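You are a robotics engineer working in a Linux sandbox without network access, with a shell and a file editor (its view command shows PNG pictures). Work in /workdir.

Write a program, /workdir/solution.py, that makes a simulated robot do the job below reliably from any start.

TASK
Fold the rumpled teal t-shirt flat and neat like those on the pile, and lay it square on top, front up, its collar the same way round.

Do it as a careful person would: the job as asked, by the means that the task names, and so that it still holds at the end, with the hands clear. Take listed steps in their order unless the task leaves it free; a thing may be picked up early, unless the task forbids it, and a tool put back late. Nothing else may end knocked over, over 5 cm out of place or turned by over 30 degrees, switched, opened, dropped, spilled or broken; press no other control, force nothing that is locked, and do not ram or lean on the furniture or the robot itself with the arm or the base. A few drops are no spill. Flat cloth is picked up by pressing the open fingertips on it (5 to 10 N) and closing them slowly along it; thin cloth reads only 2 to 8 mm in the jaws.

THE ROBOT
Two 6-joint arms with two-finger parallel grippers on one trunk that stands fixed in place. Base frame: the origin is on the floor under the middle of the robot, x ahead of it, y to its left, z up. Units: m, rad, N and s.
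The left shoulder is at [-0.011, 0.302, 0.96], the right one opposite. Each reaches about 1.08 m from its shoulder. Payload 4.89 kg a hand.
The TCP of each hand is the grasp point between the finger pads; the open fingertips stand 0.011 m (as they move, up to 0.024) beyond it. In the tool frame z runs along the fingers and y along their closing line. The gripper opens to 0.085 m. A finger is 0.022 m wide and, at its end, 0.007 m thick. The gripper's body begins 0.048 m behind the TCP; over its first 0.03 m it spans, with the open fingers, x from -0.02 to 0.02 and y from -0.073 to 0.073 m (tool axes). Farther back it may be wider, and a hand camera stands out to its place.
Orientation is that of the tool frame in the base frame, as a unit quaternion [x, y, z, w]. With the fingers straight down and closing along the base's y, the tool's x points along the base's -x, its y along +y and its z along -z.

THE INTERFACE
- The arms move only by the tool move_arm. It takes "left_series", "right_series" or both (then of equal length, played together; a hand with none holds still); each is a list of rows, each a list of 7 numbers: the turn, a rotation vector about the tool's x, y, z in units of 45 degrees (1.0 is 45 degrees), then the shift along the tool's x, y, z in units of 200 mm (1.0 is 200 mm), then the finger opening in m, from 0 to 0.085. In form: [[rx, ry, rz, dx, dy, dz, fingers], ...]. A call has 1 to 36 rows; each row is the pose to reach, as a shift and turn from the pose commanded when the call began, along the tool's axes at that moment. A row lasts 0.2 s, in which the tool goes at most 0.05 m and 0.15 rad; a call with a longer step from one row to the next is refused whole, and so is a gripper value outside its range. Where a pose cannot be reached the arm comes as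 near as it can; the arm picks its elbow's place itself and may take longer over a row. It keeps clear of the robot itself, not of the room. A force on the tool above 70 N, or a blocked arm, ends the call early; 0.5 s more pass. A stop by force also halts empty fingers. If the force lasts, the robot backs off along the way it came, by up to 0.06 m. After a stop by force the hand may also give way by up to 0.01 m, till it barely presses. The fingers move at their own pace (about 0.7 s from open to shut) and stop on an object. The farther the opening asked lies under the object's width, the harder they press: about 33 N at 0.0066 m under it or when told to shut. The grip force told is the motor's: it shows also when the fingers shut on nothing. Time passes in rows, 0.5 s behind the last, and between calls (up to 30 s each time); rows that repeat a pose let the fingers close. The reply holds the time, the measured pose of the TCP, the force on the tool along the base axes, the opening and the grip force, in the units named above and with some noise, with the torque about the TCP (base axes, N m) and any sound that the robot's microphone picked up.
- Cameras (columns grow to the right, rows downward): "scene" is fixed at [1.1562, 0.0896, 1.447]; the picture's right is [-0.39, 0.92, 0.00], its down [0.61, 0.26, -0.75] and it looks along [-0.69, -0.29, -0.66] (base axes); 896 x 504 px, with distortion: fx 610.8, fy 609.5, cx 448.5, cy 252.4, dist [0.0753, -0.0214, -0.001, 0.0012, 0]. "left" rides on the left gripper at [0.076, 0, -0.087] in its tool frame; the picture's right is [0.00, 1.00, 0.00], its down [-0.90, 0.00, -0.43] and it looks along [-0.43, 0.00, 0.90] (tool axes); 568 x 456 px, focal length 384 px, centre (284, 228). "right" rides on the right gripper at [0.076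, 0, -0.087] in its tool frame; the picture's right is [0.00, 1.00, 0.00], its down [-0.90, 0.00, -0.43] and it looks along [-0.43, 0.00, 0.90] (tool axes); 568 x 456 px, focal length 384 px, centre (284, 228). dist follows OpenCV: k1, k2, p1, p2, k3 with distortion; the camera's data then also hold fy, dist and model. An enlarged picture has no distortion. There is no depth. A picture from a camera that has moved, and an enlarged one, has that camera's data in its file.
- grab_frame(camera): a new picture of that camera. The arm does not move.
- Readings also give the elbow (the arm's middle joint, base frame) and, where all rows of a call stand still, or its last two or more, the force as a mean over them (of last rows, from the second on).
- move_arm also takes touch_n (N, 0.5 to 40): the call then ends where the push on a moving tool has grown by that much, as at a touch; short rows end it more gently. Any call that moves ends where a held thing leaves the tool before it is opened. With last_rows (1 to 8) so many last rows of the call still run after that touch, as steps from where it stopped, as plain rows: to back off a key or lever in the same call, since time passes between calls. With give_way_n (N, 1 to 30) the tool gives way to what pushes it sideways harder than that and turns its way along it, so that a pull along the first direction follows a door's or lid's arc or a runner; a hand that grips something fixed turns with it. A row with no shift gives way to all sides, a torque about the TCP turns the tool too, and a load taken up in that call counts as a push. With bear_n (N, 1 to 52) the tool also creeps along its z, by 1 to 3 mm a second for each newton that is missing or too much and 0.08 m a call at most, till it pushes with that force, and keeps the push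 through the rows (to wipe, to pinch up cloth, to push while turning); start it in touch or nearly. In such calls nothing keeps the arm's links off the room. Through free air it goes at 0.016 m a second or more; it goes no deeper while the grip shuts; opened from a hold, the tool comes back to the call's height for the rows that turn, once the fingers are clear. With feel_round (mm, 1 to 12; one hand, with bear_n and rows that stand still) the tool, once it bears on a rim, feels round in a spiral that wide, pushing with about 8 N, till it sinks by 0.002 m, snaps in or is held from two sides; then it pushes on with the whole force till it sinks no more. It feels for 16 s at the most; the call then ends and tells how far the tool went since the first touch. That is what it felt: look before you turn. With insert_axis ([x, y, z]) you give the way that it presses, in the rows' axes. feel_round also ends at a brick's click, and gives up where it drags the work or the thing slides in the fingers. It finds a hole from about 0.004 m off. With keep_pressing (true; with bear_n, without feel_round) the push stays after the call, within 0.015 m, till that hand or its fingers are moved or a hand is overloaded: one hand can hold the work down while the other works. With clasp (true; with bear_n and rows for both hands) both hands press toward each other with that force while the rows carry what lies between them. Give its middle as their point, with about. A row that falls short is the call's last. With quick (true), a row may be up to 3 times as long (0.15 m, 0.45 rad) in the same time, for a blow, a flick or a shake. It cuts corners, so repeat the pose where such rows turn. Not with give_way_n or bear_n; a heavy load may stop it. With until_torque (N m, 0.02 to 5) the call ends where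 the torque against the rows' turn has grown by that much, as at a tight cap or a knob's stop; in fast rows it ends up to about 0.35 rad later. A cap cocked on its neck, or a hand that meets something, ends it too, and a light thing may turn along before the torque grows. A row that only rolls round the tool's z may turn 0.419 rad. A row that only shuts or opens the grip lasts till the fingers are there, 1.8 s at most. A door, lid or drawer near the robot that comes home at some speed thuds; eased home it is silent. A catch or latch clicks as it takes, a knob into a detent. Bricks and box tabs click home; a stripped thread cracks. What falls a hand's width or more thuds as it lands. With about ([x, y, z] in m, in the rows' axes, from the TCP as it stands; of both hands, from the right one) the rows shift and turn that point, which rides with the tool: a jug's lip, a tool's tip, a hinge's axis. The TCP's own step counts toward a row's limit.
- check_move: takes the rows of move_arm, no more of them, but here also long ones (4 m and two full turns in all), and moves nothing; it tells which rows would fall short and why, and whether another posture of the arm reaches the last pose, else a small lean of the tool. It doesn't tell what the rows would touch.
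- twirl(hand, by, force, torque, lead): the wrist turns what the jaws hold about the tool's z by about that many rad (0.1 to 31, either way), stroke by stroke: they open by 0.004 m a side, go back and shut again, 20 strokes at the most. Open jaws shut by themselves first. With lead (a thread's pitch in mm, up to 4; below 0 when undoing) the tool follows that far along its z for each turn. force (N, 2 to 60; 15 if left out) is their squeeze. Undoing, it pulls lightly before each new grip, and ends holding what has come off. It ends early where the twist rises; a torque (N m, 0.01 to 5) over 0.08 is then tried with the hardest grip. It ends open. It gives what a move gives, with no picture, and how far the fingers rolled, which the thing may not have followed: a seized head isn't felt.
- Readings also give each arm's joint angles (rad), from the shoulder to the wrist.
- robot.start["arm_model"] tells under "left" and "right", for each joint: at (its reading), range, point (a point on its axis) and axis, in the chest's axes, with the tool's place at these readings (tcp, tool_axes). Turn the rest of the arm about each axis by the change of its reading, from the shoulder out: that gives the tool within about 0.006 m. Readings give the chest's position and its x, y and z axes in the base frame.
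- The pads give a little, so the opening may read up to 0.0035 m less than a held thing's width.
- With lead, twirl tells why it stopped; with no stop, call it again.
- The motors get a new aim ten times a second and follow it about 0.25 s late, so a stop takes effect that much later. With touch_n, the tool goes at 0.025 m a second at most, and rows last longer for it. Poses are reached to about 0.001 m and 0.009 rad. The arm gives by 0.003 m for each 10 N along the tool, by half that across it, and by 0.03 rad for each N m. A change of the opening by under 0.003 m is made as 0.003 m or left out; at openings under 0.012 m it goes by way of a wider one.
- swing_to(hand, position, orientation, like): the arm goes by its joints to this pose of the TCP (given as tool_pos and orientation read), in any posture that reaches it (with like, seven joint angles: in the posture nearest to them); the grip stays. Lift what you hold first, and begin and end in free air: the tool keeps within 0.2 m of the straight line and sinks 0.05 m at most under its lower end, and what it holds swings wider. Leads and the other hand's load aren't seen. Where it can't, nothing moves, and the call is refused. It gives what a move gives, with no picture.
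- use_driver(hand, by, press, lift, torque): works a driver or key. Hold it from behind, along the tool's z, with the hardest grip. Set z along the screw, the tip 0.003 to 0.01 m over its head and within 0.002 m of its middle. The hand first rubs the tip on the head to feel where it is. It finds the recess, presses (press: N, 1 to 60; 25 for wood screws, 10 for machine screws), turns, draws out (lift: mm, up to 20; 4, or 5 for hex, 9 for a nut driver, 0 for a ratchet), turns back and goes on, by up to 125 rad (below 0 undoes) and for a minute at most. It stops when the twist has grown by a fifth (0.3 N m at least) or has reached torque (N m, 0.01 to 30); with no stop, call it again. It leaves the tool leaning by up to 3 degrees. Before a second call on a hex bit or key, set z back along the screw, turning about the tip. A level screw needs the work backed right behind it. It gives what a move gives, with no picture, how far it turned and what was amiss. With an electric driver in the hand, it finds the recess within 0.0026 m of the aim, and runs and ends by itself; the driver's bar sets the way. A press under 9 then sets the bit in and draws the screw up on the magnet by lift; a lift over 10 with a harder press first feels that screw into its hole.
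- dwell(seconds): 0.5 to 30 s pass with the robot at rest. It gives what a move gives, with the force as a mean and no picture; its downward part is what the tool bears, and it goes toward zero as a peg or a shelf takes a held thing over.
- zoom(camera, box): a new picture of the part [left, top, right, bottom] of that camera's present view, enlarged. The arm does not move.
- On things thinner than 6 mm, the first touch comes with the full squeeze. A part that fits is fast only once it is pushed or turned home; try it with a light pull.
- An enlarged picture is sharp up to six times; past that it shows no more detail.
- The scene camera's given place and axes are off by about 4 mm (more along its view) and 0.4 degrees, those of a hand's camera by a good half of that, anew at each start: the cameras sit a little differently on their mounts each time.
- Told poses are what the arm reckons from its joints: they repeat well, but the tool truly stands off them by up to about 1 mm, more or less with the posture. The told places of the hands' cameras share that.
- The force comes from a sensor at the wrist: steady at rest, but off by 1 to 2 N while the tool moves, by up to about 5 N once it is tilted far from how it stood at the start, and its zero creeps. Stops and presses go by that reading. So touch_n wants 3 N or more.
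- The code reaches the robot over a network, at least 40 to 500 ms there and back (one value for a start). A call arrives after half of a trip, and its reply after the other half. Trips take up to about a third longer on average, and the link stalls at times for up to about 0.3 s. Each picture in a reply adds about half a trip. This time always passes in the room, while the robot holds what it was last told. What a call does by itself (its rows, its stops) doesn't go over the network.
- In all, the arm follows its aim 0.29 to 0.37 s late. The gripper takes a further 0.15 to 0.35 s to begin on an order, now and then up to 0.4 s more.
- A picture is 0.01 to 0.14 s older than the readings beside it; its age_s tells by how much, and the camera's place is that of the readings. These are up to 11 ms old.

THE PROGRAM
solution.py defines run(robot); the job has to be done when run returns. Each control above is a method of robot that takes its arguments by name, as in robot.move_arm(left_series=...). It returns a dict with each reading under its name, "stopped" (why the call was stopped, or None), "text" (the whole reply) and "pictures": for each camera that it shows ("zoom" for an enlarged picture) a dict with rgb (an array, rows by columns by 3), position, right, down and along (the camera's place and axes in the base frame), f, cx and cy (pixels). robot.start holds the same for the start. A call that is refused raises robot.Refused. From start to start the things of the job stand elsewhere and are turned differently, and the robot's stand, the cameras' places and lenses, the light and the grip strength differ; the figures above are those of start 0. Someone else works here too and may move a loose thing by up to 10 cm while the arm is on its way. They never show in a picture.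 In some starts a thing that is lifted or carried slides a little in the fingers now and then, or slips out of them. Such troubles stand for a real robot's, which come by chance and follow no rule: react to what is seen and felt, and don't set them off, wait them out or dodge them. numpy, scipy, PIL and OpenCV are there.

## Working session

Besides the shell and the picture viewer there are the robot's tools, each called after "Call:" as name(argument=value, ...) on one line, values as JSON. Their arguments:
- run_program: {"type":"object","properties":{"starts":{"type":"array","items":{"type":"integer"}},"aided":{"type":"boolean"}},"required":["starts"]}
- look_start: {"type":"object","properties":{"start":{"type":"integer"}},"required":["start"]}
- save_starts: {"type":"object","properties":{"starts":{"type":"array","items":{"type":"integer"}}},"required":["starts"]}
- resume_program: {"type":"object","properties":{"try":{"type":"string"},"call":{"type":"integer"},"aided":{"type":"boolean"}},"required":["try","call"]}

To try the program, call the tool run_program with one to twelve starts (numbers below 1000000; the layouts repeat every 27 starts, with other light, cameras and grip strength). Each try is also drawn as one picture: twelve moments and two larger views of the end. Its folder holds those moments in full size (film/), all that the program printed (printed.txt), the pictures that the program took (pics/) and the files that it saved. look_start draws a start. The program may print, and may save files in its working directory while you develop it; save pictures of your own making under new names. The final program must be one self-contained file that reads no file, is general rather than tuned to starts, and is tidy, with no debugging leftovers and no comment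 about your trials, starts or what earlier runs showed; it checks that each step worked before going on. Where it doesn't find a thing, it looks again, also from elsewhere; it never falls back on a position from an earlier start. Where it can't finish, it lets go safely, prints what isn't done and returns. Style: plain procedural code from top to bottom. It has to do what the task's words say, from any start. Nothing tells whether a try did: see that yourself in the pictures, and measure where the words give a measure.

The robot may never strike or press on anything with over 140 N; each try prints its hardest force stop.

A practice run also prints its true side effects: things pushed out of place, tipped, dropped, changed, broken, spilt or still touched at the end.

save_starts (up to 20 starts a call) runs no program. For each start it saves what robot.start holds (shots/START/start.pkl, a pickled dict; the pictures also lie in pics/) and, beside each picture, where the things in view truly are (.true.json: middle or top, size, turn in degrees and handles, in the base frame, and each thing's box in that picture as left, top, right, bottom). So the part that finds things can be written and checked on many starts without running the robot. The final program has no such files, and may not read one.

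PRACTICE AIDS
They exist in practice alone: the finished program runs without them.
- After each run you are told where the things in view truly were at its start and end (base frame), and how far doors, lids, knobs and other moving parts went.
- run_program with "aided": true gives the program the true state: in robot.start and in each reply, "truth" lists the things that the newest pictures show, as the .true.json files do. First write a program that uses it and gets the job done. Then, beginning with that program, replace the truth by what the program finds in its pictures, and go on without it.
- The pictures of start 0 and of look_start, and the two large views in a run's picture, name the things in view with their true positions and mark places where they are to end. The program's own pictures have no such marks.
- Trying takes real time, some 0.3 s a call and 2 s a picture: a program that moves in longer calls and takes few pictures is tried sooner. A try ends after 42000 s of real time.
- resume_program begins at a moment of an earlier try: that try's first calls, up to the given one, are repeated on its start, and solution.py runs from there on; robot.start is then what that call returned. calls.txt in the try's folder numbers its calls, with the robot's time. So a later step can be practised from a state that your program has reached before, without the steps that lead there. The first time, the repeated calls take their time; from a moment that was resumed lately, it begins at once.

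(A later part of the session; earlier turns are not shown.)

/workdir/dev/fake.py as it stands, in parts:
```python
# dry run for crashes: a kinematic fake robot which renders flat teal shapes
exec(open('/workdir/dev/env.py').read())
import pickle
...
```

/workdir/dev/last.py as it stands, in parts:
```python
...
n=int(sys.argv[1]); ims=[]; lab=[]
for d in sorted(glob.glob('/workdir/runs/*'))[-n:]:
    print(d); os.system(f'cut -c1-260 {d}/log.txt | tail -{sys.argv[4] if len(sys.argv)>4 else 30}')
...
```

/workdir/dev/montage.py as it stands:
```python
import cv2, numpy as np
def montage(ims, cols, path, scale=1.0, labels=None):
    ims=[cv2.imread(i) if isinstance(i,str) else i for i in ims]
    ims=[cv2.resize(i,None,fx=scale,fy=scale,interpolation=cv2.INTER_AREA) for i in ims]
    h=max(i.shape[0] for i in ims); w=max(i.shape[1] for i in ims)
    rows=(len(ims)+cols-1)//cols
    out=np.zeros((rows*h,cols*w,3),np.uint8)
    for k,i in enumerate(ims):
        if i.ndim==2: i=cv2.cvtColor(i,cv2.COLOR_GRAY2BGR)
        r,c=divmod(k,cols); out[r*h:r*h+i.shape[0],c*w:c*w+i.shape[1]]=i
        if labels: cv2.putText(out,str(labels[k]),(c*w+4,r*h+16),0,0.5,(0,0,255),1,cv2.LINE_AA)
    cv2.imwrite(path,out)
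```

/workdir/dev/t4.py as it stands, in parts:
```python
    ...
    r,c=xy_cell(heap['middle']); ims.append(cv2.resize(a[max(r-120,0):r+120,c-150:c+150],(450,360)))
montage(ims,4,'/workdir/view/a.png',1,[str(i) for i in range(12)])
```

```bash
cd /workdir; cat > dev/maps.py <<'EOF'
import sys,glob,os; sys.path.insert(0,'/workdir/dev')
from montage import *
# maps.py run-glob cols scale
ims=[];lab=[]
cols=int(sys.argv[2])
for d in sorted(glob.glob('/workdir/runs/'+sys.argv[1])):
    fs=sorted(glob.glob(d+'/map*.jpg'))
    if len(sys.argv)>4: fs=eval('fs['+sys.argv[4]+']')
    for f in fs:
        a=cv2.imread(f); b=np.zeros((350,650,3),np.uint8); b[:a.shape[0],:a.shape[1]]=a[:350,:650]; ims.append(b); lab.append(d.split('/')[-1].replace('_start','s')+' '+f.split('/')[-1][3:-4])
montage(ims,cols,'/workdir/view/a.png',float(sys.argv[3]),lab)
EOF
for s in 7 3 4 2 6 0; do echo "--- $s"; grep -v -e '] move' -e '] truth' runs/025_start$s/log.txt | sed 's/array//g; s/  */ /g' | cut -c1-190; done; python3 dev/maps.py '025_start[42]' 4 0.75
```

```text
--- 7
[ 12 8.6] squint {'left': ([-0. , 1.701]), 'right': ([-0.311, -1.083])} pile top 0.7649695717174755
[ 16 14.5] room {'top': 0.7402004399938401, 'wall': -0.5919999999999997, 'back': 0.8780000000000008, 'edge': 0.19400000000000012} {'height': 0.024769131723635374, 'middle': ([0.407, 0.49 ]),
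[ 19 16.3] pile {'height': 0.024769131723635374, 'middle': ([0.409, 0.488]), 'side': 0.346, 'facing': 0.01449155570155794, 'size': ([0.361, 0.283]), 'home': ([0.409, 0.488])}
[ 19 16.3] === stage 0 {'touched': False, 'trailed': 0}
[ 22 18.5] look 0.037 cut 0.0 print 0.0 side 0.356
[ 22 18.5] near half (([ 0.529, -0.368]), 1.8507963267948964) 0.0154 (([ 0.497, -0.345]), 2.0007963267948963) 0.0066 0.17355371900826447
[ 22 18.5] collar (([ 0.382, -0.386]), 1.4834073464102109) 0.0046
[ 24 21.1] end [ 0.276 -0.334] 32.480000000000004 0.061 -3.06
[ 24 21.1] end [ 0.287 -0.219] 7.48 0.025 2.81
[ 24 21.1] pinch {'left': (([ 0.301, -0.224]), -1.57, -1.5), 'right': (([ 0.29 , -0.332]), 1.57, 0.9)} 0.0
[ 314 41.0] === stage 0 {'touched': True, 'trailed': 0}
[ 330 43.6] look 0.11 cut 0.0 print 0.0 side 0.358
[ 330 43.6] near half (([ 0.818, -0.504]), 1.4907963267948965) 0.0124 (([ 0.808, -0.524]), 1.2407963267948965) 0.0092 0.512396694214876
[ 330 43.6] collar (([ 0.808, -0.374]), 3.108407346410212) 0.0048
[ 330 43.6] pinch {'right': (([ 0.748, -0.481]), 0, -0.6)} 0.0
[ 680 62.3] === stage 0 {'touched': True, 'trailed': 1}
[ 700 64.9] look 0.099 cut 0.0 print 0.0 side 0.358
[ 700 64.9] near half (([ 0.515, -0.442]), 1.2907963267948965) 0.0143 (([ 0.478, -0.458]), 1.4907963267948965) 0.0138 0.47107438016528924
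[ 700 64.9] collar (([0.51 , 0.195]), 0.13340734641020982) 0.0074
[ 700 64.9] pinch {'right': (([ 0.409, -0.438]), 0, 0.38)} 0.0
[ 1016 82.9] === stage 0 {'touched': True, 'trailed': 2}
[ 1033 85.3] look 0.11 cut 0.0 print 0.0 side 0.356
[ 1033 85.3] near half (([ 0.621, -0.424]), 1.4107963267948964) 0.0099 (([ 0.592, -0.419]), 1.5607963267948963) 0.0091 0.4132231404958678
[ 1033 85.3] collar (([0.535, 0.196]), 0.04590734641020973) 0.006
[ 1033 85.3] pinch {'left': (([0.518, 0.265]), -1.57, -1.57), 'right': (([ 0.456, -0.4 ]), 1.57, 1.57)} 0.0
[ 1302 102.0] === stage 0 {'touched': True, 'trailed': 0}
[ 1328 104.6] look 0.147 cut 0.0 print 0.0 side 0.358
[ 1328 104.6] near half (([ 0.817, -0.497]), 1.7407963267948963) 0.0138 (([ 0.796, -0.486]), 1.9032963267948961) 0.0086 0.7024793388429752
[ 1328 104.6] collar (([0.687, 0.185]), -1.0165926535897913) 0.0062
[ 1328 104.6] pinch {'right': (([ 0.694, -0.488]), 0, -0.67)} 0.0
[ 1531 122.2] === stage 0 {'touched': True, 'trailed': 1}
[ 1554 124.6] look 0.127 cut 0.0 print 0.0 side 0.358
[ 1554 124.6] near half (([ 0.57 , -0.422]), 1.3182963267948966) 0.0132 (([ 0.53 , -0.405]), 1.3682963267948964) 0.0071 0.5206611570247934
[ 1555 124.6] collar (([ 0.656, -0.044]), -3.0915926535897933) 0.0015
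[ 1555 124.6] pinch {'right': (([ 0.512, -0.384]), 0, 0.0)} 0.0
[ 1796 142.7] === stage 0 {'touched': True, 'trailed': 2}
[ 1821 145.1] look 0.101 cut 0.0 print 0.0 side 0.358
[ 1822 145.1] near half (([ 0.521, -0.371]), 1.1982963267948967) 0.0126 (([ 0.513, -0.361]), 1.4482963267948967) 0.0078 0.4132231404958678
[ 1822 145.1] collar (([ 0.481, -0.362]), 1.7584073464102108) 0.0044
[ 1822 145.1] pinch {'right': (([ 0.394, -0.367]), 0, 0.0)} 0.0
[ 1954 161.4] === stage 0 {'touched': True, 'trailed': 3}
--- 3
[ 12 8.6] squint {'left': ([0.619, 0.309]), 'right': ([-1.71 , -3.408])} pile top 0.7728939560105068
[ 17 14.7] room {'top': 0.739800175998592, 'wall': -0.6959999999999998, 'back': 0.9900000000000009, 'edge': 0.2960000000000002} {'height': 0.033093780011914764, 'middle': ([0.506, 0.388]), '
[ 19 16.6] pile {'height': 0.033093780011914764, 'middle': ([0.511, 0.386]), 'side': 0.2480000000000001, 'facing': 0.018179852799587344, 'size': ([0.355, 0.279]), 'home': ([0.511, 0.386])}
[ 19 16.6] === stage 0 {'touched': False, 'trailed': 0}
[ 22 19.8] look 0.038 cut 0.0 print 0.0 side 0.252
[ 22 19.8] near half (([ 0.662, -0.455]), 1.9807963267948963) 0.0156 (([ 0.664, -0.457]), 1.9807963267948963) 0.0068 0.1652892561983471
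[ 22 19.8] collar (([ 0.521, -0.497]), 1.6959073464102112) 0.0044
[ 25 22.4] end [ 0.401 -0.46 ] 30.52 0.062 -3.13
[ 25 22.4] end [ 0.392 -0.354] 7.0 0.025 3.05
[ 25 22.4] end [ 0.584 -0.483] 5.6000000000000005 0.024 -1.37
[ 25 22.4] end [ 0.621 -0.295] 2.4 0.012 1.17
[ 25 22.4] pinch {'left': (([ 0.406, -0.356]), -1.57, -1.57), 'right': (([ 0.415, -0.46 ]), 1.57, 1.65)} 0.0
[ 272 41.7] === stage 0 {'touched': True, 'trailed': 0}
[ 292 44.3] look 0.216 cut 0.06 print 0.0 side 0.252
[ 292 44.3] near half (([ 0.869, -0.532]), 1.7582963267948963) 0.0136 (([ 0.861, -0.538]), 1.7082963267948963) 0.0085 0.71900826446281
[ 292 44.3] collar (([ 0.484, -0.404]), 0.7084073464102103) 0.0038
[ 292 44.3] side 1 [ 0.4 -0.209] [0.822 0.164] 0.641 [0.626 0.212] [0.063 0.203]
[ 292 44.3] pinch {'left': (([0.811, 0.15 ]), -2.41, -2.41), 'right': (([ 0.415, -0.204]), 0.73, 0.73)} 0.0
[ 556 61.5] === stage 0 {'touched': True, 'trailed': 0}
[ 583 64.0] look 0.247 cut 0.06 print 101.8 side 0.252
[ 583 64.0] near half (([ 0.623, -0.46 ]), 1.2107963267948967) 0.0121 (([ 0.589, -0.458]), 1.0607963267948968) 0.0082 0.9338842975206612
[ 583 64.0] collar (([0.799, 0.142]), -1.841592653589792) 0.0052
[ 583 64.0] pinch {'right': (([ 0.777, -0.46 ]), 0, 0.0)} 0.0
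[ 882 80.6] === stage 0 {'touched': True, 'trailed': 1}
[ 909 82.5] TROUBLE an arm fell short of its aim
--- 4
[ 11 7.6] squint {'left': ([-2.165, 0.311]), 'right': ([ 1.235, -1.243])} pile top 0.7637401485611518
[ 15 12.9] room {'top': 0.739900043999956, 'wall': -0.5919999999999997, 'back': 1.4480000000000013, 'edge': 0.3980000000000003} {'height': 0.023840104561195785, 'middle': ([0.607, 0.484]), '
[ 17 14.7] pile {'height': 0.023840104561195785, 'middle': ([0.613, 0.487]), 'side': 0.346, 'facing': 0.01625876282190724, 'size': ([0.359, 0.282]), 'home': ([0.613, 0.487])}
[ 17 14.7] === stage 0 {'touched': False, 'trailed': 0}
[ 20 16.9] look 0.039 cut 0.0 print 0.0 side 0.35
[ 20 16.9] near half (([ 0.724, -0.382]), 1.5957963267948962) 0.0159 (([ 0.712, -0.388]), 1.5207963267948963) 0.004 0.15702479338842976
[ 20 16.9] collar (([ 0.676, -0.39 ]), 1.7834073464102107) 0.0045
[ 22 19.5] end [ 0.548 -0.363] 30.44 0.062 -3.06
[ 22 19.5] end [ 0.53 -0.26] 8.120000000000001 0.027 3.14
[ 22 19.5] end [ 0.754 -0.179] 3.24 0.013 1.34
[ 22 19.5] pinch {'left': (([ 0.544, -0.26 ]), -1.57, -1.57), 'right': (([ 0.562, -0.362]), 1.57, 1.57)} 0.0
[ 255 38.8] === stage 0 {'touched': True, 'trailed': 0}
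[ 273 41.4] look 0.221 cut 0.0 print 0.0 side 0.35
[ 273 41.4] near half (([ 0.779, -0.451]), 1.7457963267948964) 0.0135 (([ 0.823, -0.469]), 1.6957963267948963) 0.0111 0.71900826446281
[ 273 41.4] collar (([ 0.571, -0.378]), 0.7209073464102104) 0.0019
[ 273 41.4] side 1 [ 0.482 -0.184] [0.924 0.234] 0.686 [0.669 0.226] [0.061 0.204]
[ 273 41.4] pinch {'left': (([0.915, 0.219]), -2.38, -2.38), 'right': (([ 0.497, -0.179]), 0.76, 0.76)} 0.0
[ 485 58.2] === stage 0 {'touched': True, 'trailed': 0}
[ 511 60.7] look 0.279 cut 0.0 print 98.56 side 0.35
[ 511 60.7] near half (([ 0.814, -0.478]), 1.5182963267948966) 0.0044 (([ 0.82 , -0.466]), 1.5682963267948966) 0.0014 1.0
[ 511 60.7] near half (([ 0.814, -0.478]), 1.5182963267948966) 0.0044 (([ 0.82 , -0.466]), 1.5682963267948966) 0.0014 1.0
[ 511 60.7] pinch {'left': (([0.707, 0.183]), -1.62, -1.62), 'right': (([ 0.679, -0.417]), 1.53, 1.53)} 0.0
[ 811 75.9] === stage 1 {'touched': True, 'trailed': 0}
[ 818 78.4] look 0.254 cut 0.0 print 0.0 side 0.35
[ 818 78.4] near half (([ 0.818, -0.465]), 1.5582963267948964) 0.0021 (([ 0.82 , -0.464]), 1.5957963267948962) 0.0013 1.0
[ 818 78.4] far edge (([ 0.947, -0.467]), 1.5720835518288396) half 0.127 bulge 0.01
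[ 818 78.4] pinch {'left': (([0.602, 0.193]), -1.57, -1.57), 'right': (([ 0.472, -0.304]), 1.57, 1.57)} 0.0
[ 1004 90.2] === stage 2 {'touched': True, 'trailed': 0}
[ 1014 92.6] look 0.177 cut 0.0 print 0.0 side 0.348
[ 1014 92.6] strip [ 0.758 -0.127] 1.582 [0.678 0.28 ] 0.93 width 0.273 taper 0.007
[ 1014 92.6] pinch {'left': (([0.637, 0.19 ]), 0.01, -0.21), 'right': (([0.874, 0.197]), 0.01, 0.24)} 0.0
[ 1217 106.5] === stage 3 {'touched': True, 'trailed': 0}
[ 1262 108.9] look 0.087 cut 0.0 print 0.0 side 0.348
[ 1262 108.9] packet [ 0.766 -0.276] 1.597 [0.342 0.281] 0.91
[ 1265 111.3] pile {'height': 0.023840104561195785, 'middle': ([0.613, 0.486]), 'side': 0.346, 'facing': 0.017697300493632565, 'size': ([0.357, 0.282]), 'home': ([0.613, 0.487])}
[ 1265 111.3] shift 0.025
[ 1272 118.8] pile {'height': 0.023840104561195785, 'middle': ([0.617, 0.453]), 'side': 0.30599999999999994, 'facing': 0.048741702741658996, 'size': ([0.358, 0.283]), 'home': ([0.613, 0.487]
[ 1272 118.8] pinch {'left': (([ 0.641, -0.124]), 0.03, 0.03), 'right': (([ 0.88 , -0.122]), 0.03, 0.03)} 0.0
[ 1689 141.8] === stage 4 {'touched': True, 'trailed': 0}
[ 1694 146.7] stacked ((([0.626, 0.467]), -1.3877787807814457e-17), ([0.374, 0.332]), 0.8699826042136458)
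[ 1744 156.4] back ((([0.623, 0.494]), 0.01351251734760138), ([0.373, 0.33 ]), 0.8762072811713304)
--- 2
[ 12 9.3] squint {'left': ([-0.611, 2.014]), 'right': ([1.541, 2.481])} pile top 0.7728048850588343
[ 17 15.8] room {'top': 0.7399003519957761, 'wall': -0.5939999999999998, 'back': 1.4480000000000013, 'edge': 0.44600000000000034} {'height': 0.03290453306305818, 'middle': ([0.663, 0.486]), 
[ 19 17.9] pile {'height': 0.03290453306305818, 'middle': ([0.663, 0.486]), 'side': 0.346, 'facing': 0.007812357570463561, 'size': ([0.356, 0.28 ]), 'home': ([0.663, 0.486])}
[ 19 17.9] === stage 0 {'touched': False, 'trailed': 0}
[ 23 21.1] look 0.039 cut 0.0 print 0.0 side 0.352
[ 23 21.1] near half (([ 0.744, -0.256]), 1.8107963267948963) 0.0161 (([ 0.74 , -0.256]), 1.8107963267948963) 0.0043 0.1652892561983471
[ 23 21.1] collar (([ 0.701, -0.271]), 2.0084073464102117) 0.0048
[ 25 24.1] end [ 0.572 -0.272] 26.560000000000002 0.059 -2.97
[ 25 24.1] end [ 0.53 -0.18] 7.08 0.025 -2.99
[ 25 24.1] end [ 0.729 -0.055] 2.44 0.012 1.58
[ 25 24.1] pinch {'left': (([ 0.544, -0.178]), -1.57, -1.5), 'right': (([ 0.586, -0.27 ]), 1.57, 1.57)} 0.0
[ 300 45.0] === stage 0 {'touched': True, 'trailed': 0}
[ 313 47.7] look 0.232 cut 0.0 print 0.0 side 0.352
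[ 313 47.7] near half (([ 0.827, -0.44 ]), 1.7307963267948963) 0.0133 (([ 0.822, -0.455]), 1.5807963267948961) 0.0109 0.71900826446281
[ 313 47.7] collar (([ 0.613, -0.359]), 0.6834073464102103) 0.0026
[ 313 47.7] side 1 [ 0.533 -0.162] [0.972 0.242] 0.679 [0.658 0.239] [0.063 0.203]
[ 313 47.7] pinch {'left': (([0.966, 0.225]), -2.4, -2.4), 'right': (([ 0.548, -0.157]), 0.74, 0.74)} 0.0
[ 603 66.1] === stage 0 {'touched': True, 'trailed': 0}
[ 643 68.8] look 0.278 cut 0.0 print 90.2 side 0.352
[ 643 68.8] near half (([ 0.878, -0.475]), 1.5307963267948965) 0.0049 (([ 0.878, -0.468]), 1.5682963267948964) 0.0013 1.0
[ 643 68.8] near half (([ 0.878, -0.475]), 1.5307963267948965) 0.0049 (([ 0.878, -0.468]), 1.5682963267948964) 0.0013 1.0
[ 643 68.8] pinch {'left': (([0.762, 0.182]), -1.61, -1.61), 'right': (([ 0.738, -0.417]), 1.53, 1.53)} 0.0
[ 936 85.2] === stage 1 {'touched': True, 'trailed': 0}
[ 945 87.9] look 0.256 cut 0.0 print 0.0 side 0.352
[ 945 87.9] near half (([ 0.858, -0.467]), 1.5582963267948964) 0.0031 (([ 0.866, -0.466]), 1.6207963267948962) 0.0011 1.0
[ 945 87.9] far edge (([ 0.996, -0.469]), 1.582819711407111) half 0.13 bulge 0.014
[ 945 87.9] pinch {'left': (([0.645, 0.195]), -1.57, -1.57), 'right': (([ 0.518, -0.311]), 1.57, 1.57)} 0.0
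[ 1062 101.0] === stage 2 {'touched': True, 'trailed': 0}
[ 1085 103.5] look 0.178 cut 0.0 print 0.0 side 0.352
[ 1085 103.5] strip [ 0.757 -0.125] 1.595 [0.681 0.283] 0.92 width 0.274 taper 0.005
[ 1085 103.5] pinch {'left': (([0.639, 0.194]), 0.02, -0.05), 'right': (([0.868, 0.199]), 0.02, 0.17)} 0.0
[ 1366 118.3] === stage 3 {'touched': True, 'trailed': 0}
[ 1388 121.0] look 0.088 cut 0.0 print 0.0 side 0.35
[ 1388 121.0] packet [ 0.762 -0.28 ] 1.594 [0.35 0.281] 0.89
[ 1390 123.8] pile {'height': 0.03290453306305818, 'middle': ([0.663, 0.486]), 'side': 0.346, 'facing': 0.008620493803248142, 'size': ([0.356, 0.28 ]), 'home': ([0.663, 0.486])}
[ 1390 123.8] shift 0.07500000000000001
[ 1397 132.0] pile {'height': 0.03290453306305818, 'middle': ([0.669, 0.402]), 'side': 0.2579999999999999, 'facing': 0.05080380501846418, 'size': ([0.357, 0.281]), 'home': ([0.663, 0.486])}
[ 1397 132.0] pinch {'left': (([ 0.639, -0.123]), 0.02, 0.02), 'right': (([ 0.881, -0.13 ]), 0.02, 0.02)} 0.0
[ 1778 154.7] === stage 4 {'touched': True, 'trailed': 0}
[ 1784 160.7] stacked ((([0.672, 0.406]), -3.0531133177191805e-16), ([0.37 , 0.326]), 0.8607693583153707)
[ 1826 172.0] back ((([0.668, 0.488]), -3.0531133177191805e-16), ([0.37 , 0.322]), 0.869900956857478)
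--- 6
[ 11 8.5] squint {'left': ([-2.633, 1.391]), 'right': ([ 0.778, -2.787])} pile top 0.7655956749091503
[ 16 14.1] room {'top': 0.7398004399956001, 'wall': -0.6479999999999998, 'back': 1.4480000000000013, 'edge': 0.5440000000000005} {'height': 0.02579523491355018, 'middle': ([0.757, 0.431]), '
[ 18 15.9] pile {'height': 0.02579523491355018, 'middle': ([0.761, 0.437]), 'side': 0.29399999999999993, 'facing': 0.016527457050544814, 'size': ([0.361, 0.285]), 'home': ([0.761, 0.437])}
[ 18 15.9] === stage 0 {'touched': False, 'trailed': 0}
[ 21 19.0] look 0.039 cut 0.0 print 0.0 side 0.302
[ 21 19.0] near half (([ 0.87 , -0.332]), 1.8107963267948963) 0.016 (([ 0.863, -0.338]), 1.7607963267948963) 0.004 0.15702479338842976
[ 21 19.0] collar (([ 0.819, -0.351]), 2.0084073464102117) 0.0045
[ 24 22.5] end [ 0.689 -0.349] 28.88 0.06 -2.92
[ 24 22.5] end [ 0.648 -0.251] 6.88 0.024 -3.05
[ 24 22.5] end [ 0.852 -0.133] 2.92 0.012 1.57
[ 24 22.5] end [ 0.642 -0.178] 1.52 0.012 2.98
[ 24 22.5] pinch {'left': (([ 0.662, -0.25 ]), -1.57, -1.57), 'right': (([ 0.702, -0.346]), 1.57, 1.57)} 0.0
[ 262 43.1] === stage 0 {'touched': True, 'trailed': 0}
[ 278 46.5] look 0.233 cut 0.0 print 0.0 side 0.302
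[ 278 46.5] near half (([ 0.919, -0.455]), 1.7182963267948963) 0.0133 (([ 0.922, -0.468]), 1.6182963267948962) 0.0112 0.7272727272727273
[ 278 46.5] collar (([ 0.712, -0.378]), 0.7084073464102103) 0.0014
[ 278 46.5] side 1 [ 0.629 -0.182] [1.054 0.22 ] 0.668 [0.649 0.232] [0.065 0.203]
[ 278 46.5] pinch {'left': (([1.05 , 0.203]), -2.39, -2.69), 'right': (([ 0.645, -0.179]), 0.76, 0.76)} 0.0
[ 547 64.7] === stage 0 {'touched': True, 'trailed': 0}
[ 589 67.2] look 0.279 cut 0.0 print 90.8 side 0.302
[ 589 67.2] near half (([ 0.878, -0.508]), 1.5182963267948966) 0.0046 (([ 0.884, -0.495]), 1.6057963267948965) 0.001 1.0
[ 590 67.2] near half (([ 0.878, -0.508]), 1.5182963267948966) 0.0046 (([ 0.884, -0.495]), 1.6057963267948965) 0.001 1.0
[ 590 67.2] pinch {'left': (([0.767, 0.155]), -1.62, -1.62), 'right': (([ 0.74 , -0.446]), 1.53, 1.53)} 0.0
[ 904 82.8] === stage 1 {'touched': True, 'trailed': 0}
[ 919 85.3] look 0.26 cut 0.0 print 0.0 side 0.302
[ 919 85.3] near half (([ 0.916, -0.49 ]), 1.5432963267948965) 0.0029 (([ 0.924, -0.486]), 1.6307963267948964) 0.0009 1.0
[ 919 85.3] far edge (([ 1.066, -0.494]), 1.5766656481938133) half 0.143 bulge 0.013
[ 919 85.3] pinch {'left': (([0.707, 0.178]), -1.57, -1.57), 'right': (([ 0.582, -0.331]), 1.57, 1.57)} 0.0
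[ 1070 98.9] === stage 2 {'touched': True, 'trailed': 0}
[ 1083 101.5] look 0.179 cut 0.0 print 0.0 side 0.3
[ 1083 101.5] strip [ 0.761 -0.15 ] 1.564 [0.672 0.288] 0.92 width 0.276 taper 0.002
[ 1083 101.5] pinch {'left': (([0.641, 0.171]), 0.0, 0.0), 'right': (([0.88 , 0.169]), 0.0, 0.15)} 0.0
[ 1379 116.8] === stage 3 {'touched': True, 'trailed': 0}
[ 1400 119.3] look 0.091 cut 0.0 print 0.0 side 0.3
[ 1400 119.3] packet [ 0.763 -0.296] 1.571 [0.354 0.288] 0.89
[ 1402 122.8] pile {'height': 0.02579523491355018, 'middle': ([0.761, 0.435]), 'side': 0.29399999999999993, 'facing': 0.023251553892993666, 'size': ([0.361, 0.286]), 'home': ([0.761, 0.437])
[ 1402 122.8] shift 0.15000000000000002
[ 1410 132.1] pile {'height': 0.02579523491355018, 'middle': ([0.77 , 0.281]), 'side': 0.134, 'facing': 0.049546177127944666, 'size': ([0.361, 0.285]), 'home': ([0.761, 0.437])}
[ 1410 132.1] pinch {'left': (([ 0.638, -0.137]), 0.0, 0.0), 'right': (([ 0.884, -0.147]), 0.0, 0.0)} 0.0
[ 1799 154.8] === stage 4 {'touched': True, 'trailed': 0}
--- 0
[ 13 9.8] squint {'left': ([-1.389, 1.242]), 'right': ([0., 0.])} pile top 0.77053497563499
[ 17 17.1] room {'top': 0.739500175999296, 'wall': -0.9, 'back': 1.4480000000000013, 'edge': 0.5940000000000005} {'height': 0.031034799635694, 'middle': ([0.808, 0.485]), 'side': 0.344}
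[ 20 19.1] pile {'height': 0.031034799635694, 'middle': ([0.81 , 0.486]), 'side': 0.344, 'facing': 0.016527454969950228, 'size': ([0.357, 0.283]), 'home': ([0.81 , 0.486])}
[ 20 19.1] === stage 0 {'touched': False, 'trailed': 0}
[ 22 21.7] TROUBLE stopped in row 6 (right hand): the arm was blocked; the commanded pose is now the measured one
```

View /workdir/view/a.png

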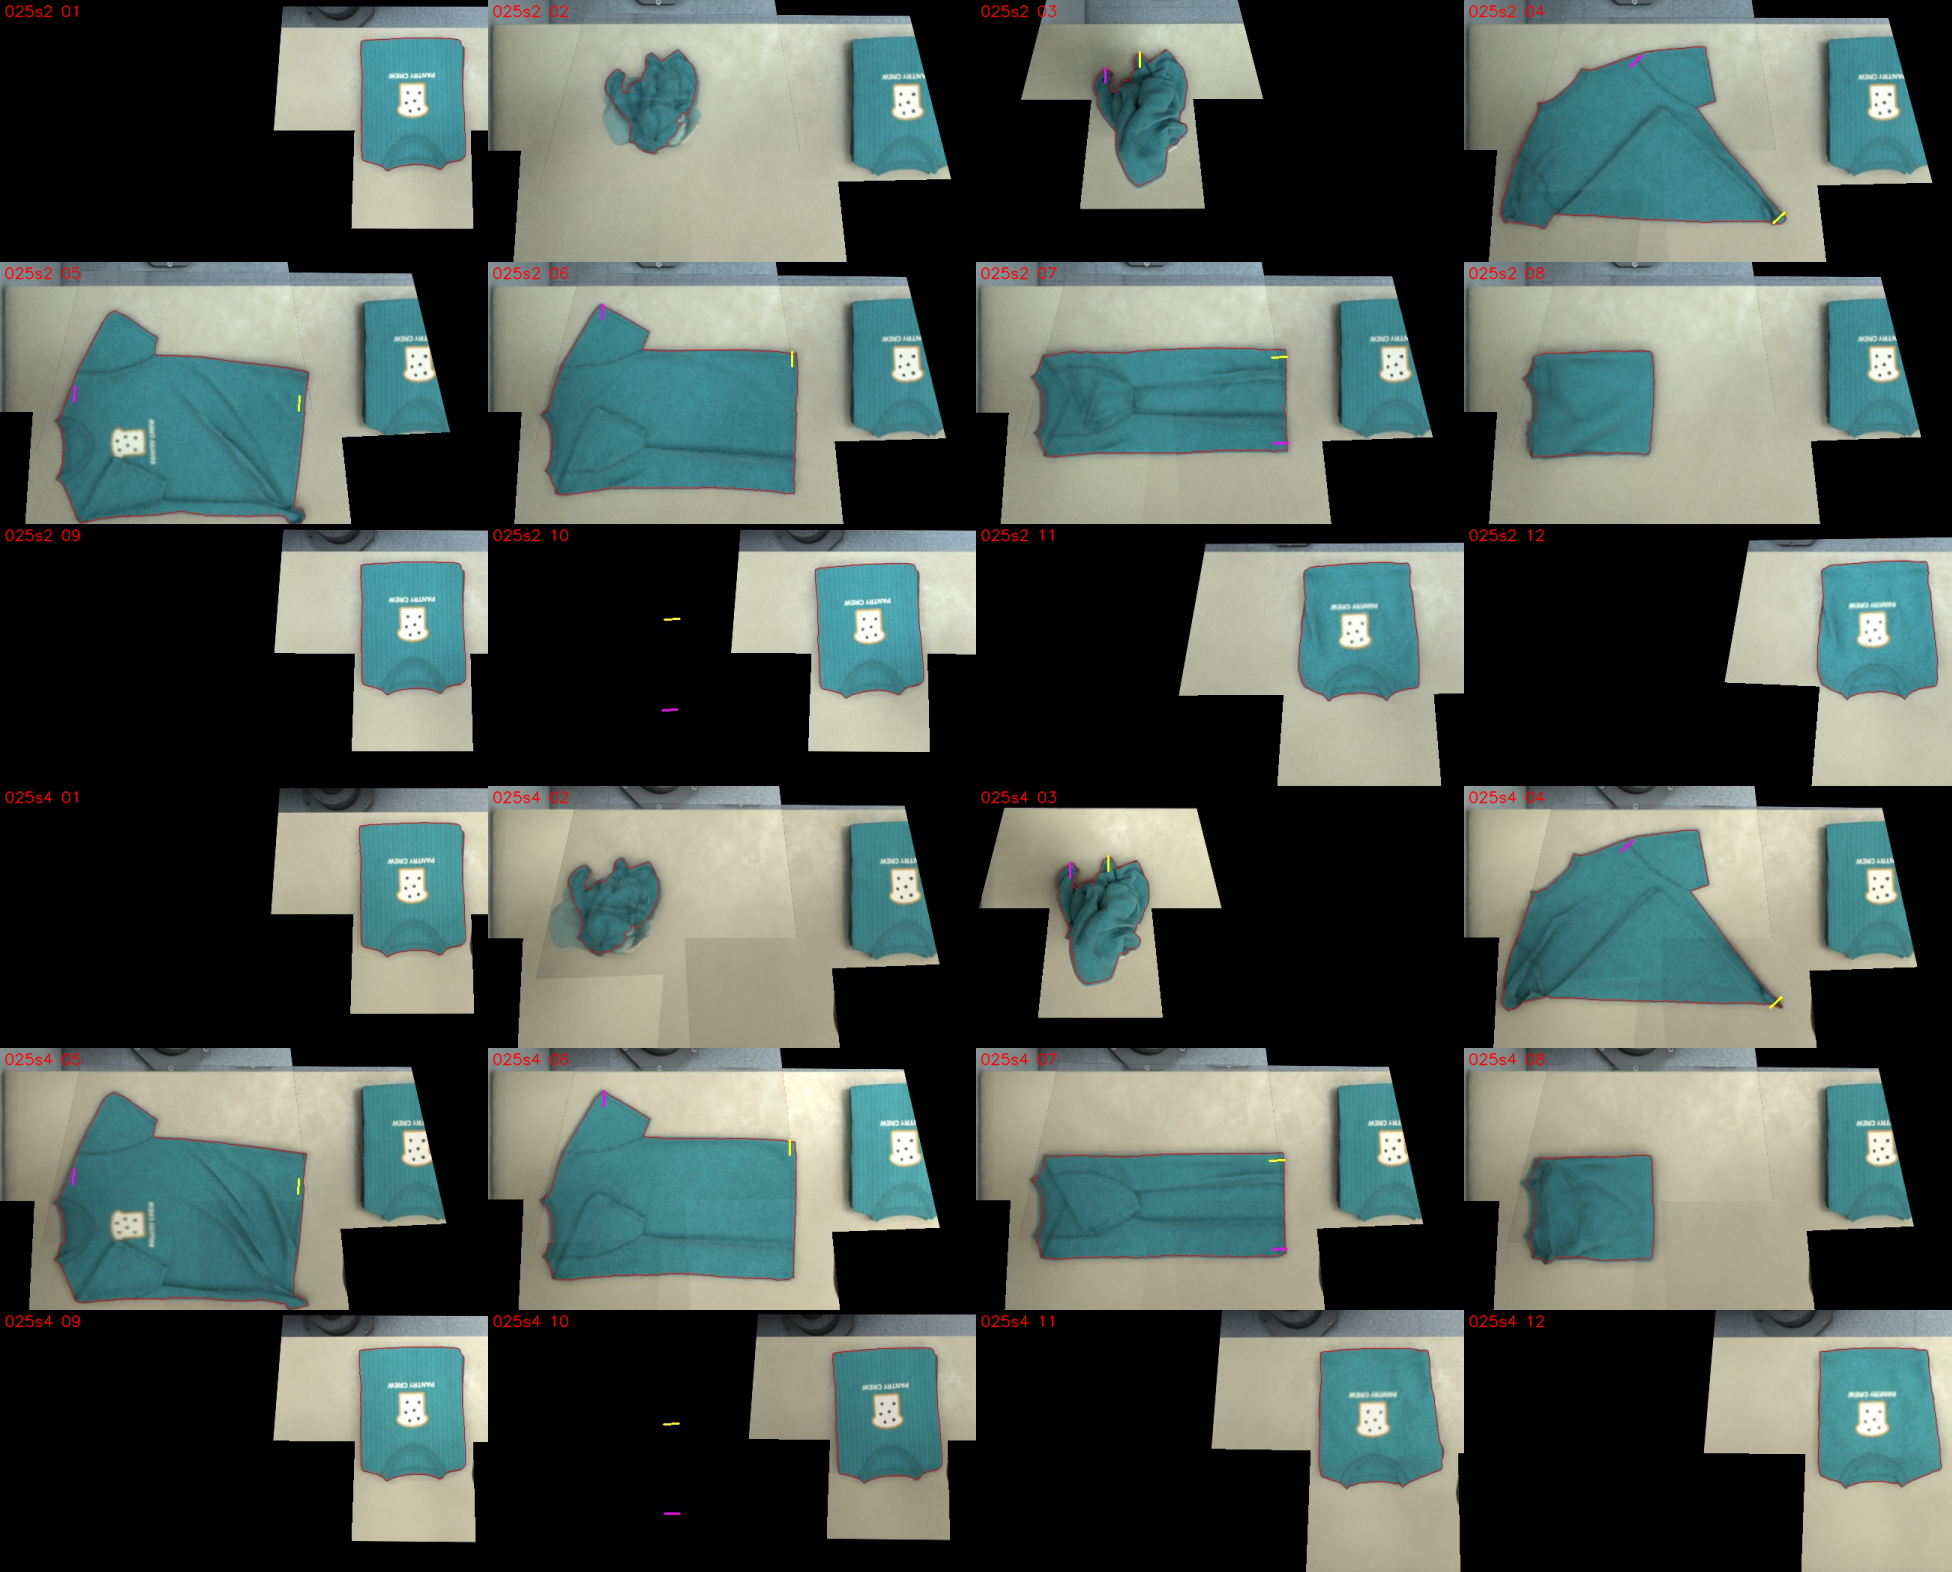

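```bash
cd /workdir; ls runs/025_start2/film runs/025_start2/pics | tr '\n' ' '; python3 - <<'EOF'
import sys,glob; sys.path.insert(0,'/workdir/dev')
from montage import *
ims=[];lab=[]
for s in (2,4,6):
    for f in sorted(glob.glob(f'/workdir/runs/025_start{s}/pics/*.png'))[-2:]+sorted(glob.glob(f'/workdir/runs/025_start{s}/film/*'))[-2:]:
        a=cv2.imread(f); ims.append(cv2.resize(a,(568,a.shape[0]*568//a.shape[1]),interpolation=cv2.INTER_AREA)); lab.append(f'{s} '+f.split('/')[-1])
montage(ims,4,'/workdir/view/b.png',0.8,lab)
EOF
python3 dev/maps.py '025_start[73]' 4 0.7
```

```text
runs/025_start2/film: 00_0s.png 01_13s.png 02_29s.png 03_43s.png 04_54s.png 05_78s.png 06_89s.png 07_108s.png 08_122s.png 09_137s.png 10_163s.png 11_175s.png  runs/025_start2/pics: 000_left.json 000_left.png 000_right.json 000_right.png 000_scene.json 000_scene.png 002_left.json 002_left.png 003_right.json 003_right.png 006_left.json 006_left.png 007_right.json 007_right.png 009_left.json 009_left.png 010_right.json 010_right.png 017_left.json 017_left.png 019_left.json 019_left.png 020_right.json 020_right.png 023_right.json 023_right.png 036_left.json 036_left.png 037_right.json 037_right.png 047_left.json 047_left.png 048_right.json 048_right.png 058_left.json 058_left.png 059_right.json 059_right.png 069_left.json 069_left.png 070_right.json 070_right.png 079_left.json 079_left.png 080_right.json 080_right.png 083_left.json 083_left.png 088_left.json 088_left.png 099_left.json 099_left.png 101_left.json 101_left.png 103_left.json 103_left.png 108_left.json 108_left.png 110_left.json 110_left.png 112_left.json 112_left.png 115_right.json 115_right.png 
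```

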